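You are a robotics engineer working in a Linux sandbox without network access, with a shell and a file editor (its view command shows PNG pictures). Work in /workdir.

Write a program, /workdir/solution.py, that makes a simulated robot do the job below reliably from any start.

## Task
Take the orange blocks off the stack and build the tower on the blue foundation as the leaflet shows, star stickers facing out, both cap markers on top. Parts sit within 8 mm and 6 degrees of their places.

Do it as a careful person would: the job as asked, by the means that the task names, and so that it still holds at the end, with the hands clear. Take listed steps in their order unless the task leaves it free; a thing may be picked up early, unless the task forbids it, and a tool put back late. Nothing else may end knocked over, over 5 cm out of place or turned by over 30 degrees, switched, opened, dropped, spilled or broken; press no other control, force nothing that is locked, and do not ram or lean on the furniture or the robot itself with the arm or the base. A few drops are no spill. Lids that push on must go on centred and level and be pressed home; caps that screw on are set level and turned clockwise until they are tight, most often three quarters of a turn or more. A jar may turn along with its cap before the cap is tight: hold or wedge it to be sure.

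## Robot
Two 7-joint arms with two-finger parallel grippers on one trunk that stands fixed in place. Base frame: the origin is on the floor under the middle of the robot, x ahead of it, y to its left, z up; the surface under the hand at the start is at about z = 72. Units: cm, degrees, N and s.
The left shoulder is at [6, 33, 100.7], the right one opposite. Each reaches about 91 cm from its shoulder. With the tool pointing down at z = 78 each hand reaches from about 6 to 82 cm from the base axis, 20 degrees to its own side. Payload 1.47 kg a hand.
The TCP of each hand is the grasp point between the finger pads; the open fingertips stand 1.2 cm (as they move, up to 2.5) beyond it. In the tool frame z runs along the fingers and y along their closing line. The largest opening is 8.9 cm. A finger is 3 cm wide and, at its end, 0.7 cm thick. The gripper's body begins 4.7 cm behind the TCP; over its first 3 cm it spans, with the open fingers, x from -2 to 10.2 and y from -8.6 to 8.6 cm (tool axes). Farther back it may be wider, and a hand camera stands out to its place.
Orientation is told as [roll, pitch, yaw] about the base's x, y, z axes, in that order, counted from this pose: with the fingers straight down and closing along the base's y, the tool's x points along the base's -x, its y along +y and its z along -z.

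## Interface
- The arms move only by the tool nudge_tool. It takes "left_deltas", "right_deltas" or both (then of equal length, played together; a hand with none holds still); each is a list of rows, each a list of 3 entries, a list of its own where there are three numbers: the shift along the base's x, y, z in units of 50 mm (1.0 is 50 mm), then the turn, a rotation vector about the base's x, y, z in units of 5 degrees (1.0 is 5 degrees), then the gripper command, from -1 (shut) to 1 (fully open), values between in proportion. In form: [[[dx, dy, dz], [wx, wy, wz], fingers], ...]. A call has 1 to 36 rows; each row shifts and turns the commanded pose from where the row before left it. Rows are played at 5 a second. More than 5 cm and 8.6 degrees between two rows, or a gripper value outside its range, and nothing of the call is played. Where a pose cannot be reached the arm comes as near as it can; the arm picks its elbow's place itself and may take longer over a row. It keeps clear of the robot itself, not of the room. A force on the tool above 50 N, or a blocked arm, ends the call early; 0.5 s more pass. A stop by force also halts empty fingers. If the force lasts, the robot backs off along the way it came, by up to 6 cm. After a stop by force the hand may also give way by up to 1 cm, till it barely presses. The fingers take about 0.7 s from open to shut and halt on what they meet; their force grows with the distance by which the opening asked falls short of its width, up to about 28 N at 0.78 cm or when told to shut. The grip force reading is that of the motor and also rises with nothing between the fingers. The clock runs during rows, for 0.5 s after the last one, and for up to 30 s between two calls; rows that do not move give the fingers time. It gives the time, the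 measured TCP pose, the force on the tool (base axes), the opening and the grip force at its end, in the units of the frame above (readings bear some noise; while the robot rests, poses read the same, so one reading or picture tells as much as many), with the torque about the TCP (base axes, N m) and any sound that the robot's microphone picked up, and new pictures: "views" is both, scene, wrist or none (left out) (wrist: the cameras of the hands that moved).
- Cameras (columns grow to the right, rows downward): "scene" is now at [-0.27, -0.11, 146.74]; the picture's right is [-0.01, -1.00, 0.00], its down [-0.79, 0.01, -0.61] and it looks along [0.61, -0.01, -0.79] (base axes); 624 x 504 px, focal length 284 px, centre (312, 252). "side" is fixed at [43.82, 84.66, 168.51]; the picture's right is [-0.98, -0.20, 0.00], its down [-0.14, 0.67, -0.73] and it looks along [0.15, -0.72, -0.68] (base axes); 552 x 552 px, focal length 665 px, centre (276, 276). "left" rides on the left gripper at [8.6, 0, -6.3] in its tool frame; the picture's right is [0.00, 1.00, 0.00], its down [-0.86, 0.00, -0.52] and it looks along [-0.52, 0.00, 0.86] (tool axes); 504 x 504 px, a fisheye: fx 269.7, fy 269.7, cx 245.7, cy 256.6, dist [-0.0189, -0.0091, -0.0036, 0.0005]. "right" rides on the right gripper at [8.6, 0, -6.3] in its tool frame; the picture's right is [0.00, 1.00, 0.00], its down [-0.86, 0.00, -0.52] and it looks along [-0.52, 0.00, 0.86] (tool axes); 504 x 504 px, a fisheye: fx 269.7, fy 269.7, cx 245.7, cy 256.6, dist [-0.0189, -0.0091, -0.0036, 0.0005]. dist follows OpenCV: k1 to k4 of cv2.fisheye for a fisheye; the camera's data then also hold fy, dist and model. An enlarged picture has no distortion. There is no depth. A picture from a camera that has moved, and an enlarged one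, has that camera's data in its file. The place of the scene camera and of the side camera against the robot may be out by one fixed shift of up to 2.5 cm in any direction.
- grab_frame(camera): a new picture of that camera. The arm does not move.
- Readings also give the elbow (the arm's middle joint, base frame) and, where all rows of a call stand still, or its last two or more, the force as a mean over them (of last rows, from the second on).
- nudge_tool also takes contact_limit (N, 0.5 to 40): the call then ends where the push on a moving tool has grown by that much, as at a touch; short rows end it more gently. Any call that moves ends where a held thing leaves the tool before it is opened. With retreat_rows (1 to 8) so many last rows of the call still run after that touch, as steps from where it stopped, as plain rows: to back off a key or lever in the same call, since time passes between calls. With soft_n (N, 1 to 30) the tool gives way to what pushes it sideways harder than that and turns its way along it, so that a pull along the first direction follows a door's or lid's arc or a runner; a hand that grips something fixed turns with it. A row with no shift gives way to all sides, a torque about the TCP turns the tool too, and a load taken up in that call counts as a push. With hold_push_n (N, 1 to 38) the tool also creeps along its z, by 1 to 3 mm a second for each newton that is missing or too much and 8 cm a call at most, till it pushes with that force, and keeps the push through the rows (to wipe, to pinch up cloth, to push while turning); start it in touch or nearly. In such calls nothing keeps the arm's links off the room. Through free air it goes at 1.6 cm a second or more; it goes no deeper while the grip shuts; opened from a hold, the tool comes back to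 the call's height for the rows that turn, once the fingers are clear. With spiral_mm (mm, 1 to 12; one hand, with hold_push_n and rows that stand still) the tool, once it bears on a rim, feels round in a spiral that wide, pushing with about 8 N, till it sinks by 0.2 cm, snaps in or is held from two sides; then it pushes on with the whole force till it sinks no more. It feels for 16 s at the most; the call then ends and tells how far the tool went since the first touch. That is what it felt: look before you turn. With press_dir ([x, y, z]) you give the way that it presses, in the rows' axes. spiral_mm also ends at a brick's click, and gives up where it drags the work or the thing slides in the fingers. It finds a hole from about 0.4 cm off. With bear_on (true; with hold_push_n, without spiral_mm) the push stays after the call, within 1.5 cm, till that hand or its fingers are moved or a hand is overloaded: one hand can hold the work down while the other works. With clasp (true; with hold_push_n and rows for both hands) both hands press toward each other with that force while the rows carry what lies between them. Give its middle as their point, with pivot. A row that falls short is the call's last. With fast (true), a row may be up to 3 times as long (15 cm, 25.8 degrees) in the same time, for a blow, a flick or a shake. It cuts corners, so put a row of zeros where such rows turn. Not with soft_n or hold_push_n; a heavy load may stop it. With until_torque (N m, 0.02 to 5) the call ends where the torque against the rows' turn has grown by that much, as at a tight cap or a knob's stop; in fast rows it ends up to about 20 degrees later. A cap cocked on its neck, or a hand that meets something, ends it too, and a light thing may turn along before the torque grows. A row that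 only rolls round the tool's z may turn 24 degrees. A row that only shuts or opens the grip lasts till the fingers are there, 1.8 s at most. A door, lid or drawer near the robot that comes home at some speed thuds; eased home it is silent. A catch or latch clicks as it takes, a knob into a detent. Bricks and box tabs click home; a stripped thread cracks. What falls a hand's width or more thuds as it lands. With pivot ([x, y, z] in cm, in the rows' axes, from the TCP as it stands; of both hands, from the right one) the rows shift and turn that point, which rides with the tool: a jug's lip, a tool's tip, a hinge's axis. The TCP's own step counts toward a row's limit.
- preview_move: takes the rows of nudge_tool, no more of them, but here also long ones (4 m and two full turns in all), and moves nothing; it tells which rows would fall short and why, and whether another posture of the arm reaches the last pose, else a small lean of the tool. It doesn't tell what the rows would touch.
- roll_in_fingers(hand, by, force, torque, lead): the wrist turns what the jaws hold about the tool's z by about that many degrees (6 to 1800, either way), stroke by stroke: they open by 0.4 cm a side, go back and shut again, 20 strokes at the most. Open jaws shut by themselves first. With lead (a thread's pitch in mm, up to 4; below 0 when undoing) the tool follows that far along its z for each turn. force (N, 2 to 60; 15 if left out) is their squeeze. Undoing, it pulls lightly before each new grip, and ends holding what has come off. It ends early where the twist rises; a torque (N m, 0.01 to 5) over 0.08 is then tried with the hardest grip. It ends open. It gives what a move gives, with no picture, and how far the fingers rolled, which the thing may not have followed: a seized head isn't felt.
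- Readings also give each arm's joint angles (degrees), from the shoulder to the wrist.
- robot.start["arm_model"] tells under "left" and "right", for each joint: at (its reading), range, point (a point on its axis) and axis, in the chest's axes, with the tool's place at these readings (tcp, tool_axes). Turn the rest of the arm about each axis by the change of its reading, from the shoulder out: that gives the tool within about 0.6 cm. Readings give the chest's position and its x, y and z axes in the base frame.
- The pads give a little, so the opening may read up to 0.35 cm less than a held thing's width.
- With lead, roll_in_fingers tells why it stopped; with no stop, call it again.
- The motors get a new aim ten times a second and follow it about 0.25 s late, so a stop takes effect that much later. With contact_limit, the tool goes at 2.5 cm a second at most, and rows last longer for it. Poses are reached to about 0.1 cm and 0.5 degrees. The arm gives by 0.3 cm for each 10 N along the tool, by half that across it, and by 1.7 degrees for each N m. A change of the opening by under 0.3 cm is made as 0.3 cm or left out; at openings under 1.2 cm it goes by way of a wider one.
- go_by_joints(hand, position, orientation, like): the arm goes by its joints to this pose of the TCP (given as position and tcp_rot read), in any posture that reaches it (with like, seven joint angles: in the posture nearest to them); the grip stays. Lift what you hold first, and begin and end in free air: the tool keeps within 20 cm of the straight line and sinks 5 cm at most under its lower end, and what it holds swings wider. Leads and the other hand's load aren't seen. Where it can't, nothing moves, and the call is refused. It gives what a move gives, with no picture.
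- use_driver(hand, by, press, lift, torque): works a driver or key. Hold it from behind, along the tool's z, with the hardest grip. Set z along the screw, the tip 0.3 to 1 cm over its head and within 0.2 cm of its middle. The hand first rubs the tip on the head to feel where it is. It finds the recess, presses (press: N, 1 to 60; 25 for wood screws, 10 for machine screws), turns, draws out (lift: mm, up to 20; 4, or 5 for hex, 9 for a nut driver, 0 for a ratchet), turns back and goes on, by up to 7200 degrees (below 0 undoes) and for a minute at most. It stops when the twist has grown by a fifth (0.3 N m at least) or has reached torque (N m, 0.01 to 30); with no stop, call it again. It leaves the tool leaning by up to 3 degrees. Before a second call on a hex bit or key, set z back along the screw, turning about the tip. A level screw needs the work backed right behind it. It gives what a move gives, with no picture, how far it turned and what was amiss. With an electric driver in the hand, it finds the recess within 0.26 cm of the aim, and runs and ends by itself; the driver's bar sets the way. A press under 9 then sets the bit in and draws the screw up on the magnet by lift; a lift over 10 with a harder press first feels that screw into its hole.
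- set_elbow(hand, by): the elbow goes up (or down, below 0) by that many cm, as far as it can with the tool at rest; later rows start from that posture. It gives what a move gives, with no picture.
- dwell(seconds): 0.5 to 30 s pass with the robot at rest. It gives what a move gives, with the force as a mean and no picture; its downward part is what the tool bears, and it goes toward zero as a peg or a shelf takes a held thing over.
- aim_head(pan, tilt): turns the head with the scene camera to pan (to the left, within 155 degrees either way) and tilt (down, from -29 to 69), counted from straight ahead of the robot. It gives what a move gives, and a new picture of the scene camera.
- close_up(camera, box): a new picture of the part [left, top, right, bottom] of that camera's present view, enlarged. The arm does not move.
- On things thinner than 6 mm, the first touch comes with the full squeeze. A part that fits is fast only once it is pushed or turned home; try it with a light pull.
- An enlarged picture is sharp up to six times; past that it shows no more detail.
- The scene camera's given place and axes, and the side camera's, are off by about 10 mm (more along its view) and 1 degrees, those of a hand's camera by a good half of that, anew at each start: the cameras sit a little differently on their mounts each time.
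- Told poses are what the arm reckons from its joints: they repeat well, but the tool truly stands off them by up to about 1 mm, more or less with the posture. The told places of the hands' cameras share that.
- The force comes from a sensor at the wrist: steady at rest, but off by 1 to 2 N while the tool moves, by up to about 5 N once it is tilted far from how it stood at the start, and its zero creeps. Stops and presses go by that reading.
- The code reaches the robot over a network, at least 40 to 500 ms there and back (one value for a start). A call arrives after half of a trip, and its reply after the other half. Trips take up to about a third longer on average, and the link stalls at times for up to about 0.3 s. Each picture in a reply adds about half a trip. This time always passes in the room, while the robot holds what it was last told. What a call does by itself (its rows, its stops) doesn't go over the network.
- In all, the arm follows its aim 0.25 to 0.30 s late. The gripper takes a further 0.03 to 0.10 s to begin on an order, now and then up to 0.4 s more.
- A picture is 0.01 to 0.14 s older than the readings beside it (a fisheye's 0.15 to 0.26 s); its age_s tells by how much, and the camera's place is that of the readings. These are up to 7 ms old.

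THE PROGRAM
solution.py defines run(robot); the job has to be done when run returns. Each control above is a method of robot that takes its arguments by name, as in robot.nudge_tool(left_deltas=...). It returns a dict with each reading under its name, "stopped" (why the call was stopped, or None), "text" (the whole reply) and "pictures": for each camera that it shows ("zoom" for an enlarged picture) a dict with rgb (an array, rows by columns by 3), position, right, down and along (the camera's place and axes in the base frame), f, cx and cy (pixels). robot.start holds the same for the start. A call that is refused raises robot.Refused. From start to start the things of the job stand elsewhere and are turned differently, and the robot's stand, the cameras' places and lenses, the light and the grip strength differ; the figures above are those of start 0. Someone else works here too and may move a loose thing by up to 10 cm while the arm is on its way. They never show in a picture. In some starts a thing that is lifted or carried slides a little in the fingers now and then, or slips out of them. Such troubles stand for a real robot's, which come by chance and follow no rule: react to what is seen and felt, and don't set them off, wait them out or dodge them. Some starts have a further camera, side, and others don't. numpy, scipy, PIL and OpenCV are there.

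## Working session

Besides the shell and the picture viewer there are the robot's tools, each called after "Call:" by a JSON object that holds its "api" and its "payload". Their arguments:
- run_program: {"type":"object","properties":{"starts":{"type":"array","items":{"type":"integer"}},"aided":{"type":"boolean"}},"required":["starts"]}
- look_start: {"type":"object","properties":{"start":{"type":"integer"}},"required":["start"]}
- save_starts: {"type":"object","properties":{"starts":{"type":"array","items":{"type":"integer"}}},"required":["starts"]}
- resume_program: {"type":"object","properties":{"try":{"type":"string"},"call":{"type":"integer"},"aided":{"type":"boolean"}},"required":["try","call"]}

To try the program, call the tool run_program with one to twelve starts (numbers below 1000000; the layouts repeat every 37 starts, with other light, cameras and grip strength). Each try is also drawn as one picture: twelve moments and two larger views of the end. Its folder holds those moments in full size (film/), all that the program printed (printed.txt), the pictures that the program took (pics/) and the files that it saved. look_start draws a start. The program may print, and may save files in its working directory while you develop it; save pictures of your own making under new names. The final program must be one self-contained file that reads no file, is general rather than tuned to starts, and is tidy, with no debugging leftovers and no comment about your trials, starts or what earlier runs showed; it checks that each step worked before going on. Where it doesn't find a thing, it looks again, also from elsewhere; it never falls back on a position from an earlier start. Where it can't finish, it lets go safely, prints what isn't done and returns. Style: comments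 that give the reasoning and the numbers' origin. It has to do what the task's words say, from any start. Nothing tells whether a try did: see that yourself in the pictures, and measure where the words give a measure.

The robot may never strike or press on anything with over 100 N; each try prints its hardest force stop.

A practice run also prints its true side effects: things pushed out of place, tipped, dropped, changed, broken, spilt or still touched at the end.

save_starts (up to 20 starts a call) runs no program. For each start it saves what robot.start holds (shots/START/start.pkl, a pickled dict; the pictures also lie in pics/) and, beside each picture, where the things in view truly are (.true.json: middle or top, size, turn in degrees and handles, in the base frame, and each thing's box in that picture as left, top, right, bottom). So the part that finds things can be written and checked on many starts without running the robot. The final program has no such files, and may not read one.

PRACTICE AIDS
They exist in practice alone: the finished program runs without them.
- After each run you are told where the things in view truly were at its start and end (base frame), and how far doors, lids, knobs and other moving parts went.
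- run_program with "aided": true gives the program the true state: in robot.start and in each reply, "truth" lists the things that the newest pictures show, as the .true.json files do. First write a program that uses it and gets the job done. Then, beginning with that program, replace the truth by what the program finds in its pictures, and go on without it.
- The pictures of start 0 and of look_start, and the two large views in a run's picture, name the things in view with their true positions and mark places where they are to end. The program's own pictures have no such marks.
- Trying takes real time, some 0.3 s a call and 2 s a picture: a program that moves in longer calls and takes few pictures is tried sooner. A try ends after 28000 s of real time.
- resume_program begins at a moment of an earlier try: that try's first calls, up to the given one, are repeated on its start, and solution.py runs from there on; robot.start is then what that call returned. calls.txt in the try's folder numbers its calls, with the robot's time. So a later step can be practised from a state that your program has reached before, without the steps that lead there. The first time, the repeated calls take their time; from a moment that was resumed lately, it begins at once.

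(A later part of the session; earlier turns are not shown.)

```bash
cd /workdir && wc -l src/*.py && cat build.sh
```

```text
   277 src/10_head.py
   196 src/20_motion.py
    83 src/22_joints.py
    94 src/25_arm.py
   115 src/30_view.py
   189 src/32_fit.py
   114 src/34_search.py
   230 src/36_eyes.py
   357 src/40_plan.py
   252 src/50_job.py
  1907 total
#!/bin/bash
# build.sh [aided|dev]: concatenates src/*.py into solution.py
cd /workdir
case "$1" in
  aided) cat src/10_head.py src/20_motion.py src/22_joints.py src/25_arm.py dev/aided.py src/40_plan.py src/50_job.py dev/log.py > solution.py;;
  dev) cat src/*.py dev/hooks.py > solution.py;;
  sab) cat src/*.py dev/hooks.py dev/sabotage.py > solution.py;;
  *) cat src/*.py > solution.py;;
esac
python3 -c "import ast;ast.parse(open('solution.py').read())"
```

```bash
cd /workdir && cat src/10_head.py src/20_motion.py src/22_joints.py
```

```text
"""Builds the leaflet's block tower on the blue foundation.

The blocks are wider than the jaws open, so each is carried by one stud, and each cap by one wall.
Everything is found with the two hand cameras, by fitting the known shapes to the pictures.
Units are cm and degrees; a pose is a 4 x 4 matrix in the base frame.
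"""
import contextlib
import itertools

import cv2
import numpy as np
from scipy import ndimage
from scipy.spatial.transform import Rotation

# Sizes of the kit. A part's frame lies in the middle of its underside, x along its length.
PITCH = 10.3                     # from stud to stud
STUD_HEIGHT = 2.5
STUD_WIDTH = 5.3                 # near its foot, where the pads take it
SOCKET = 6.0                     # the square holes in an underside
CAP_WALL = 0.8
BODY = {'block': (20.3, 10.1, 10.2), 'cap': (8.6, 8.6, 9.4),
        'foundation': (43.7, 23.0, 3.0), 'stack': (43.7, 33.4, 3.0)}
STUD_GRID = {'block': (2, 1), 'cap': (0, 0), 'foundation': (4, 2), 'stack': (4, 3)}
LEAFLET = (19.3, 42.0, 26.5)     # an easel: depth, width, height; its print faces its -x ...
LEAFLET_LEAN = 30.0              # ... and leans back by this much
PLATE, LAYER = BODY['foundation'][2], BODY['block'][2]
TABLE = 72.0                     # its height, as the task gives it

HANDS = ('left', 'right')
DOWN = np.diag([-1.0, 1.0, -1.0])    # the tool's axes at roll = pitch = yaw = 0


def other_hand(hand):
    return HANDS[hand == HANDS[0]]


class Trouble(Exception):
    """A step did not go as planned; the hand is free again and the step may be tried anew."""


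class GiveUp(Exception):
    """The job cannot be finished."""


# ---------------------------------------------------------------- poses

def pose(rotation=np.eye(3), position=(0, 0, 0)):
    T = np.eye(4)
    T[:3, :3], T[:3, 3] = rotation, position
    return T


def turn(vector):
    """The rotation matrix of a rotation vector in degrees."""
    return Rotation.from_rotvec(np.asarray(vector, float), degrees=True).as_matrix()


def turn_vector(matrix):
    return Rotation.from_matrix(matrix).as_rotvec(degrees=True)


def upright(x, y, z, yaw=0.0):
    return pose(turn([0, 0, yaw]), (x, y, z))


def yaw_of(T):
    return np.degrees(np.arctan2(T[1, 0], T[0, 0]))


def tilt_of(T):
    return np.degrees(np.arccos(np.clip(T[2, 2], -1, 1)))


def inverse(T):
    return np.linalg.inv(T)


def apply(T, points):
    """Points (n x 3) through one pose or a stack of poses."""
    return np.asarray(points) @ np.swapaxes(T[..., :3, :3], -1, -2) + T[..., None, :3, 3]


def shifted(T, offset):
    out = np.array(T, float)
    out[..., :3, 3] += offset
    return out


def raised(T, height):
    return shifted(T, (0, 0, height))


def difference(A, B):
    """The distance and the angle between two poses."""
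    return np.linalg.norm(A[:3, 3] - B[:3, 3]), np.linalg.norm(turn_vector(A[:3, :3] @ B[:3, :3].T))


def near(A, B, distance, angle):
    return bool(np.all(np.less(difference(A, B), (distance, angle))))


def between(A, B, share):
    spin = turn_vector(B[:3, :3] @ A[:3, :3].T)
    return pose(turn(share * spin) @ A[:3, :3], A[:3, 3] + share * (B[:3, 3] - A[:3, 3]))


def grid(*axes):
    return np.array(list(itertools.product(*axes)), float).reshape(-1, len(axes))


def wrap(angle, period=360.0):
    return (angle + period / 2) % period - period / 2


# ---------------------------------------------------------------- the things on the table

class Part:
    """A block, cap, plate or the leaflet. A starred block has its sticker on its -y side."""

    def __init__(self, kind, T, starred=False, plate=None):
        self.kind, self.T, self.starred = kind, T, starred
        self.plate = plate           # the plate that it stands on and would move with
        self.handled = False         # whether it has left the place where it stood at first

    def studs(self):
        """The middles of the studs' feet, in the part's frame."""
        nx, ny = STUD_GRID[self.kind]
        return grid((np.arange(nx) - (nx - 1) / 2) * PITCH, (np.arange(ny) - (ny - 1) / 2) * PITCH,
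                    [BODY[self.kind][2]])

    def sockets(self):
        return self.studs() * (1, 1, 0) if self.kind == 'block' else np.zeros((1, 3))

    def astray(self):
        """Whether it neither sits on studs nor stands upright on the table."""
        return self.plate is None and (tilt_of(self.T) > 0.1 or self.T[2, 3] > TABLE + 0.1)

    def boxes(self):
        """The solid as boxes in the part's frame: middles and half sizes, the body first."""
        if self.kind == 'leaflet':
            depth, width, height = LEAFLET
            tops = height * np.arange(1, 7) / 6      # the easel as a staircase that encloses it
            back = (tops - tops[0]) * np.tan(np.radians(LEAFLET_LEAN))
            half = np.c_[(depth - back) / 2, np.full(6, width / 2), tops / 2]
            return np.c_[back / 2, np.zeros(6), tops / 2], half
        size = np.array(BODY[self.kind])
        studs = self.studs() + (0, 0, STUD_HEIGHT / 2)
        stud = np.array([STUD_WIDTH, STUD_WIDTH, STUD_HEIGHT]) / 2
        return np.vstack([size * (0, 0, 0.5), studs]), np.vstack([size / 2] + [stud] * len(studs))

    def middle(self):
        return apply(self.T, [(0, 0, BODY[self.kind][2] / 2)])[0]

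    def skin(self):
        """Points on the body's faces, closer together than a stud is wide, and on the studs' tops."""
        size = np.array(BODY[self.kind])
        points = grid(*(np.linspace(-0.5, 0.5, int(length / 4.5) + 2) for length in size))
        return np.vstack([(points[abs(points).max(1) == 0.5] + (0, 0, 0.5)) * size, self.studs() + (0, 0, STUD_HEIGHT)])

    def pierced_by(self, other):
        """How deep another part reaches into this one's body, other than into a socket or a cap's mouth."""
        points = apply(inverse(self.T) @ other.T, other.skin())
        middle, half = (box[0] for box in self.boxes())
        hollow = (abs(points[:, None, :2] - self.sockets()[:, :2]).max(2) < SOCKET / 2).any(1)
        hollow &= (points[:, 2] < 2 * STUD_HEIGHT) | (self.kind == 'cap')
        return (half - abs(points - middle)).min(1)[~hollow].max(initial=0)


class Obstacles:
    """Parts as upright prisms that reach down to the table: nothing is ever passed from below."""

    def __init__(self, parts, table, walls):
        self.table, self.walls = table, walls        # the walls' x ahead and y to the right
        rows = []
        for part in parts:
            middles, halves = part.boxes()
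            R = part.T[:3, :3]
            level = R[:, np.argmin(abs(R[2, :2]))]            # an axis of the part that lies level
            along = level[:2] / np.linalg.norm(level[:2])
            axes = np.array([[*along, 0], [-along[1], along[0], 0], [0, 0, 1]])
            middles, halves = apply(part.T, middles), halves @ abs(axes @ R).T
            rows += [(*m[:2], *along, *h[:2], m[2] + h[2]) for m, h in zip(middles, halves)]
        self.prisms = np.array(rows, np.float32).reshape(-1, 7)
        self.top = self.prisms[:, 6].max(initial=table)

    def lift_needed(self, points, radii):
        """How far each set of balls (... x n x 3) must rise to be clear; below 0 where it is clear."""
        points, radii = points.astype(np.float32), np.asarray(radii, np.float32)
        need = self.table + radii - points[..., 2]
        for x, y, cos, sin, half_x, half_y, top in self.prisms:
            dx, dy = points[..., 0] - x, points[..., 1] - y
            out_x = np.maximum(abs(dx * cos + dy * sin) - half_x, 0)
            out_y = np.maximum(abs(dy * cos - dx * sin) - half_y, 0)
            inside = radii ** 2 - out_x ** 2 - out_y ** 2
            need = np.maximum(need, np.where(inside > 0, top + np.sqrt(abs(inside)) - points[..., 2], -99))
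        walled = (points[..., 0] + radii > self.walls[0]) | (points[..., 1] - radii < self.walls[1])
        return np.where(walled, 99, need).max(-1)

    def leave_room(self, part, T):
        """Whether an upright part could stand at a pose with nothing but studs in its way."""
        underside = part.skin()[part.skin()[:, 2] == 0]
        return self.lift_needed(apply(T, underside - 0.8 * np.sign(underside) + (0, 0, STUD_HEIGHT + 0.5)), 0.05) < 0


class World:
    """What is known of the things on the table."""

    def __init__(self):
        self.parts = []
        self.foundation = self.stack = None
        self.walls = (88, -68)       # x ahead and y to the right: at the least, the robot's own elbow room
        self.surveyed = {}           # each plate's pose, as first measured since it last moved

    def obstacles(self, skip=None):
        if not self.parts:           # nothing is known yet, but nothing of the kit is higher than the leaflet
            return Obstacles([], TABLE + LEAFLET[2] + 1, (88, -90))
        return Obstacles([part for part in self.parts if part is not skip], TABLE, self.walls)

    def note_walls(self):
        """The walls lie beyond everything that has been seen on the table."""
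        corners = np.vstack([apply(part.T, middle + half * grid(*[(-1, 1)] * 3))
                             for part in self.parts for middle, half in zip(*part.boxes())])
        self.walls = (max(corners[:, 0].max() + 2.5, self.walls[0]), min(corners[:, 1].min() - 2.5, self.walls[1]))

    def group(self, base):
        """A thing, and all that stands on it."""
        return [base] + [part for part in self.parts if part.plate is base]

    def move(self, base, T):
        change = T @ inverse(base.T)
        for part in self.group(base):
            part.T = change @ part.T

    def unmoved(self, plate):
        return plate in self.surveyed and near(plate.T, self.surveyed[plate], 0.9, 2.5)

    def covered(self, part):
        """Whether something lies on a part that stands upright."""
        return not part.astray() and not self.obstacles(part).leave_room(part, raised(part.T, BODY[part.kind][2]))

    def clash(self, part, sink=0.0):
        """How deep a part lies in the table or in any other part, once it has sunk by so much."""
        probe = Part(part.kind, raised(part.T, -sink))
        others = [other for other in self.parts if other is not part and other.kind != 'leaflet']
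        return max([TABLE - apply(probe.T, probe.skin())[:, 2].min()] +
                   [a.pierced_by(b) for other in others for a, b in ((probe, other), (other, probe))])

    def unlikely(self, part):
        """By how many cm a part lies in something or floats over it, beyond what a fit may be off."""
        return max(self.clash(part) - 0.8, 0) + max(1.2 - self.clash(part, 2.0), 0)

    def seats(self, part):
        """All poses in which free studs would take a part, each as a plate and the pose in its frame."""
        for plate in (self.stack, self.foundation):
            tops = {}                # the highest stud over each stud of the plate
            for other in self.group(plate):
                if other is not part:
                    relative, blocked = inverse(plate.T) @ other.T, other.kind == 'cap'
                    for x, y, z in apply(relative, other.sockets() if blocked else other.studs()):
                        key = (round(2 * x / PITCH), round(2 * y / PITCH))
                        tops[key] = max(tops.get(key, 0), np.inf if blocked else PLATE + LAYER * round((z - PLATE) / LAYER))
            for a, b in itertools.combinations(tops, 2) if part.kind == 'block' else zip(tops, tops):
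                if tops[a] == tops[b] < np.inf and abs(a[0] - b[0]) + abs(a[1] - b[1]) <= 2:
                    for yaw in (0, 90, 180, 270) if a == b else (90, 270) if a[0] == b[0] else (0, 180):
                        yield plate, upright((a[0] + b[0]) * PITCH / 4, (a[1] + b[1]) * PITCH / 4, tops[a], yaw)

    def settle(self, part):
        """Works out from a part's measured pose whether it stands on the table or on studs, and levels it there."""
        (x, y, z), part.plate = part.T[:3, 3], None
        if tilt_of(part.T) < 4:
            layer = TABLE + PLATE + LAYER * round((z - TABLE - PLATE) / LAYER)
            for plate in (self.stack, self.foundation):
                gaps = apply(part.T, part.sockets())[:, None, :2] - apply(plate.T, plate.studs())[:, :2]
                if abs(z - layer) < 1 and np.linalg.norm(gaps, axis=2).min(1).max() < 1.2:
                    part.T, part.plate = upright(x, y, layer, yaw_of(part.T)), plate
            if z < TABLE + 1:
                part.T = upright(x, y, TABLE, yaw_of(part.T))

# ---------------------------------------------------------------- reach and free paths

def fingertip(gap):
    """How far the fingertips stand beyond the TCP: 1.2 cm when open, 2.5 cm when shut, on an arc."""
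    return np.interp(gap, [0, 3, 5.3, 7.1, 8.9], [2.5, 2.4, 2.1, 1.75, 1.2])


def body_points(gap):
    """Points on the hull of the hand in the tool frame, taken from pictures of it; the fingers are left out."""
    return np.vstack([grid([-1, 1], [-gap / 2 - 4.1, gap / 2 + 4.1], [-5.6]),       # knuckles
                      grid([-2.1, 2.1], [-4.8, 0, 4.8], [-4.7]),                    # body
                      grid([-2.9, 2.9], [-4.8, 0, 4.8], [-10]),
                      grid([-3.6, 3.6], [-4.5, 0, 4.5], [-14, -18, -22, -27]),      # flange and last link
                      grid([-5.3], [-2.2, 2.2], [-7.8, -11.4]),                     # the box on its back
                      grid([7.5, 10.2], [-1.4, 1.4], [-6.2, -9.5])])                # camera


def finger_points(gap):
    return grid([-1.5, 1.5], [-gap / 2 - 1.1, 0, gap / 2 + 1.1], [fingertip(gap), -2])


def hand_points(gap):
    return np.vstack([body_points(gap), finger_points(gap)])


def to_coordinates(T):
    """A tool pose as x, y, z, yaw and the two parts of its lean; a carried part stays level as yaw runs."""
    M = T[:3, :3] @ DOWN
    quaternion = Rotation.from_matrix(M).as_quat()
    yaw = wrap(2 * np.degrees(np.arctan2(quaternion[2], quaternion[3])))
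    return np.r_[T[:3, 3], yaw, turn_vector(turn([0, 0, -yaw]) @ M)[:2]]


def to_poses(coordinates):
    c = np.atleast_2d(coordinates)
    zero = np.zeros(len(c))
    T = np.tile(np.eye(4), (len(c), 1, 1))
    T[:, :3, :3] = turn(np.c_[zero, zero, c[:, 3]]) @ turn(np.c_[c[:, 4:], zero]) @ DOWN
    T[:, :3, 3] = c[:, :3]
    return T


# Weights that make cm and degrees comparable: a row may take 5 cm or 8.6 degrees.
EFFORT = np.array([1, 1, 1, 0.5, 0.5, 0.5])


def measured(path):
    """The length of a path of coordinates, and a function that gives its points at any distances along it."""
    run = np.r_[0, np.cumsum(np.linalg.norm(np.diff(path, axis=0) * EFFORT, axis=1) + 1e-6)]
    return run[-1], lambda distance: np.stack([np.interp(distance, run, column) for column in path.T], 1)


def along(path):
    """Poses about 2.5 cm apart along a path of coordinates."""
    length, at = measured(path)
    return to_poses(at(np.linspace(0, length, int(length / 2.5) + 2)))


class Reach:
    """What one arm can reach, from the link lengths in robot.start['arm_model']."""
    SPARE = 0.6          # cm kept from the full stretch
    NEAREST = 22.0       # cm from shoulder to wrist, below which the arm folds onto itself
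    TRUNK = 36.0         # nearer than this x, a carried block could swing against the robot's trunk
    ROLL_GAP = 18.0      # the last joint stops 5 degrees short of camera-to-shoulder; the rest is for the elbow's swing

    def __init__(self, start, hand):
        self.joints = Joints(start, hand)
        self.shoulder, elbow, wrist = self.joints.points[[1, 3, 5]]
        tool_z, tcp = self.joints.tool[:3, 2], self.joints.tool[:3, 3]
        self.upper, self.fore = np.linalg.norm(elbow - self.shoulder), np.linalg.norm(wrist - elbow)
        self.behind = (tcp - wrist) @ tool_z                 # the wrist lies this far behind the TCP ...
        self.aside = np.linalg.norm(tcp - wrist - self.behind * tool_z)    # ... and this far off its axis

    def wrist(self, T):
        """The wrist's place nearest the shoulder, and its bearing round the tool's z from the camera."""
        on_axis = T[..., :3, 3] - self.behind * T[..., :3, 2]
        x, y = (np.sum((self.shoulder - on_axis) * T[..., :3, k], -1) for k in (0, 1))
        roll = np.arctan2(y, x)
        side = np.cos(roll)[..., None] * T[..., :3, 0] + np.sin(roll)[..., None] * T[..., :3, 1]
        return on_axis + self.aside * side, np.degrees(roll)

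    def spare(self, T):
        """The stretch left at each pose, in cm; below 0 where it is out of reach."""
        wrist, roll = self.wrist(T)
        distance = np.linalg.norm(wrist - self.shoulder, axis=-1)
        spare = self.upper + self.fore - self.SPARE - distance
        return np.where((distance > self.NEAREST) & (abs(roll) > self.ROLL_GAP), spare, -99)

    def balls(self, T, points, margin):
        """Balls round the given tool points and along the forearm, with the elbow up."""
        wrist = self.wrist(T)[0]
        line = wrist - self.shoulder
        distance = np.linalg.norm(line, axis=-1, keepdims=True)
        line = line / distance
        up = np.array([0, 0, 1.0]) - line * line[..., 2:]
        up /= np.linalg.norm(up, axis=-1, keepdims=True)
        along = (self.upper ** 2 - self.fore ** 2 + distance ** 2) / (2 * distance)
        elbow = self.shoulder + along * line + np.sqrt(np.maximum(self.upper ** 2 - along ** 2, 0)) * up
        # The elbow swings as it likes, so only half of its height over the line is counted on.
        elbow = (elbow + self.shoulder + along * line) / 2
        forearm = np.stack([wrist + share * (elbow - wrist) for share in (0, 0.2, 0.4, 0.6, 0.8)], -2)
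        radii = np.r_[np.zeros(len(points)), np.full(5, 6.0)] + margin
        return np.concatenate([apply(T, points), forearm], -2), radii

    def clear(self, T, points, obstacles, margin):
        return obstacles.lift_needed(*self.balls(T, points, margin)) <= 0

    def perch(self, T, obstacles):
        """A pose over T, or nearer the shoulder, that is high enough to be left or reached by the joints.

        Such a move may sink by 5 cm, and the fingertips stand 2.5 cm lower still.
        """
        T = raised(T, max(obstacles.top + 9 - T[2, 3], 0))
        outward = np.r_[T[:2, 3] - self.shoulder[:2], 0]
        radius = np.linalg.norm(outward)
        poses = shifted([T] * 20, np.outer(np.linspace(min(radius, 62), 30, 20) / radius - 1, outward))
        return poses[np.argmax(self.spare(poses) > 2)]

    def routes(self, start, goal, points, obstacles, margin, headroom):
        """Free paths between two poses as rows of coordinates, the plainest first.

        After the straight line come ways that are straight or bent over the ground, and as low as they can be:
        the height follows what has to be passed, plus as much of the headroom as the arm can reach.
        """
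        a, b = to_coordinates(start), to_coordinates(goal)
        short = wrap(b[3] - a[3])
        line = np.array([a, np.r_[b[:3], a[3] + short, b[4:]]])
        if (self.spare(along(line)) >= -0.2).all() and self.clear(along(line), points, obstacles, margin + 1).all():
            yield line
        inward = self.shoulder[:2] - (a[:2] + b[:2]) / 2
        inward /= np.linalg.norm(inward)
        timings = ((0, 1), (0.25, 0.75), (0, 0.5), (0.5, 1))          # when along the way the hand turns
        for bend, spin, (begin, end) in itertools.product((0, 8, 16, 26, -10), (short, short - 360 * np.sign(short)), timings):
            step = np.r_[b[:2] - a[:2], 0, spin, b[4:] - a[4:]]
            s = np.linspace(0, 1, int((np.linalg.norm(step * EFFORT) + 2 * abs(bend)) / 1.5) + 3)
            path = a + np.outer(s, step)
            path[:, 3:] = a[3:] + np.outer(np.clip((s - begin) / (end - begin), 0, 1), step[3:])
            path[:, :2] += np.outer(np.sin(np.pi * s) * bend, inward)
            path[:, 0] = np.maximum(path[:, 0], min(a[0], b[0], self.TRUNK))
            path[:, 2] = min(a[2], b[2])
            path = self._with_heights(path, a[2], b[2], points, obstacles, margin, headroom)
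            if path is not None:
                yield path

    def route(self, angles, start, goal, points, obstacles, margin, headroom):
        """The first free path that the arm can follow with ease from this posture, else the best one, or None."""
        best, most = None, -0.1
        for path in itertools.islice(self.routes(start, goal, points, obstacles, margin, headroom), 12):
            room = self.joints.room(angles[None], along(path), obstacles)[0]
            if room > most:
                best, most = path, room
            if most > 0.5:
                break
        return best

    def _with_heights(self, path, first, last, points, obstacles, margin, headroom):
        T = to_poses(path)
        if (abs(self.wrist(T)[1]) < self.ROLL_GAP).any():
            return None
        need = path[:, 2] + obstacles.lift_needed(*self.balls(T, points, margin))
        need = ndimage.maximum_filter1d(need, 3)          # covers what lies between two samples
        need[[0, -1]] = np.maximum(need[[0, -1]], (first - headroom, last - headroom))
        # Rise once and sink once, with no dips between.
        hull = np.minimum(np.maximum.accumulate(need), np.maximum.accumulate(need[::-1])[::-1])
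        for extra in np.linspace(headroom, 0, 4):
            height = hull + extra
            if extra == headroom:                         # with reach to spare, ramps replace the steps
                distance = abs(np.subtract.outer(*[np.arange(len(path))] * 2))
                height = np.maximum(height, (height - 3.0 * distance).max(1))
            height = np.maximum(height, min(first, last))
            out = np.vstack([path[:1], path, path[-1:]])
            out[:, 2] = np.r_[first, max(height[0], first), height[1:-1], max(height[-1], last), last]
            T = to_poses(out[1:-1])
            if (self.spare(T) >= -0.2).all() and self.clear(T, points, obstacles, margin - 0.3).all():
                return out
        return None


def timed(path, speed):
    """The path cut into calls of at most 34 rows, which speed up and slow down gently and ease round corners."""
    length, at = measured(path)
    gain = 1.0           # cm per row per row: 0.25 m/s^2, far too little to swing a block in the fingers
    for calls in itertools.count(1):
        pieces = []
        for begin, end in itertools.pairwise(np.linspace(0, length, calls + 1)):
            s = np.linspace(begin, end, int((end - begin) / 0.25) + 3)
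            kink = np.linalg.norm((at(s - 1.5) + at(s + 1.5) - 2 * at(s)) * EFFORT, axis=1)
            limit = np.minimum(speed, 2.0 / (kink + 1e-6))
            limit[[0, -1]] = min(speed, 0.3)
            v = np.sqrt((limit ** 2 + 2 * gain * abs(s[:, None] - s)).min(1))
            clock = np.r_[0, np.cumsum(2 * np.diff(s) / (v[1:] + v[:-1]))]
            pieces.append(at(np.interp(np.linspace(0, clock[-1], int(clock[-1]) + 2), clock, s)))
        if max(map(len, pieces)) <= 35:
            return [to_poses(piece) for piece in pieces]



class Joints:
    """An arm's joints, from robot.start['arm_model'], to foresee what posture a path will leave it in.

    The arm follows rows with the least joint motion, so its posture depends on the whole way it has come.
    """

    def __init__(self, start, hand):
        model = start['arm_model'][hand]
        chest = pose(np.array(start['chest axes']).T, start['chest position'])
        self.rest, self.range = np.array(model['at']), np.array(model['range'])
        self.points = apply(chest, model['point'])
        self.axes = np.array(model['axis']) @ chest[:3, :3].T
        self.axes /= np.linalg.norm(self.axes, axis=1, keepdims=True)
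        self.tool = chest @ pose(Rotation.from_matrix(np.array(model['tool_axes']).T).as_matrix(), model['tcp'])
        self.twists = np.zeros((7, 4, 4))
        self.twists[:, :3, :3] = np.cross(np.eye(3), self.axes[:, None])
        self.twists[:, :3, 3] = np.cross(self.points, self.axes)

    def forward(self, angles):
        """The tool's pose, and each joint's point and axis, for one set of angles or a stack of them."""
        change = np.radians(angles - self.rest)[..., None, None]
        links = np.eye(4) + np.sin(change) * self.twists + (1 - np.cos(change)) * (self.twists @ self.twists)
        for k in range(1, 7):
            links[..., k, :, :] = links[..., k - 1, :, :] @ links[..., k, :, :]
        points = (links[..., :3, :3] @ self.points[..., None])[..., 0] + links[..., :3, 3]
        return links[..., 6, :, :] @ self.tool, points, (links[..., :3, :3] @ self.axes[..., None])[..., 0]

    def toward(self, angles, goals, free=np.ones(7)):
        """One step of least joint motion (in metres and radians, as the arm weighs them) for a stack of postures."""
        T, points, axes = self.forward(angles)
        miss = np.c_[(goals[..., :3, 3] - T[:, :3, 3]) / 100,
                     np.radians(turn_vector(goals[..., :3, :3] @ T[:, :3, :3].swapaxes(1, 2)))]
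        effect = np.concatenate([np.cross(axes, T[:, None, :3, 3] - points) / 100, axes], -1) * free[:, None]
        step = np.degrees(effect @ np.linalg.solve(effect.swapaxes(1, 2) @ effect + 1e-5 * np.eye(6), miss[..., None]))[..., 0]
        return angles + step / np.maximum(abs(step).max(1, keepdims=True) / 20, 1)

    def postures(self, T, swings):
        """Postures that reach a pose with the elbow up, swung aside by each of these angles of the third joint."""
        x, y = (T[:3, 3] - 20 * T[:3, 2] - self.points[0])[:2]           # about where the wrist is
        heading, mirror = np.degrees(np.arctan2(y, x)), np.sign(self.axes[0, 2])
        roll = wrap(heading - to_coordinates(T)[3] + 180)
        angles = np.array([(mirror * heading, 10, swing, 100, 0, 70, mirror * roll) for swing in swings])
        for _ in range(20):
            angles = self.toward(angles, T, np.array([1, 1, 0, 1, 1, 1, 1.0]))
        return wrap(angles)

    def balls(self, angles):
        """Balls round the elbow, forearm and wrist. The housings stand out 10 cm along their joints' axes."""
        _, points, axes = self.forward(angles)
        elbow, wrist = points[..., 3, :], points[..., 5, :]
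        tube = wrist + np.sum((elbow - wrist) * axes[..., 4, :], -1, keepdims=True) * axes[..., 4, :]
        balls = [wrist + share * (end - wrist) for end in (elbow, tube) for share in (0.2, 0.4, 0.6, 0.8)]
        balls += [point + side * axes[..., joint, :] for side in (-4, 4)
                  for point, joint in ((elbow, 3), (0.75 * elbow + 0.25 * wrist, 3), (wrist, 5), (0.8 * wrist + 0.2 * tube, 5))]
        return np.stack(balls, -2), np.full(len(balls), 6.0)

    def clear_between(self, first, last, obstacles):
        """Whether the hand and the links pass clear of things as all joints turn evenly between two postures."""
        angles = np.linspace(first, last, 25)[3:]          # wherever the arm is now, it may leave
        hand = apply(self.forward(angles)[0], hand_points(OPEN))
        return max(obstacles.lift_needed(hand, 1.5).max(), obstacles.lift_needed(*self.balls(angles)).max()) < 0

    def room(self, starts, poses, obstacles):
        """How freely the arm gets along closely spaced poses from each posture: 1 is ample, below 0 it fails."""
        angles = [starts]
        for T in poses:
            angles.append(self.toward(self.toward(angles[-1], T), T))
        angles = np.array(angles[1:])
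        ends = np.minimum(angles - self.range[:, 0], self.range[:, 1] - angles).min((0, 2))
        miss = np.linalg.norm(self.forward(angles)[0][..., :3, 3] - poses[:, None, :3, 3], axis=-1).max(0)
        whirl = abs(np.diff(angles[..., ::2], axis=0)).max((0, 2))     # large near a singular posture
        clearance = -obstacles.lift_needed(*self.balls(angles)).max(0)
        return np.min([(ends - 3) / 15, (0.8 - miss) / 0.5, (20 - whirl) / 10, clearance / 4, np.ones(len(ends))], 0)

    def posture(self, poses, obstacles):
        """The best posture from which to go along these poses, and its room."""
        swings = np.arange(-60, 61, 15)
        starts = self.postures(poses[0], swings)
        room = self.room(starts, poses, obstacles)
        best = np.argmax(room - abs(swings) / 300)
        return starts[best], room[best]
```

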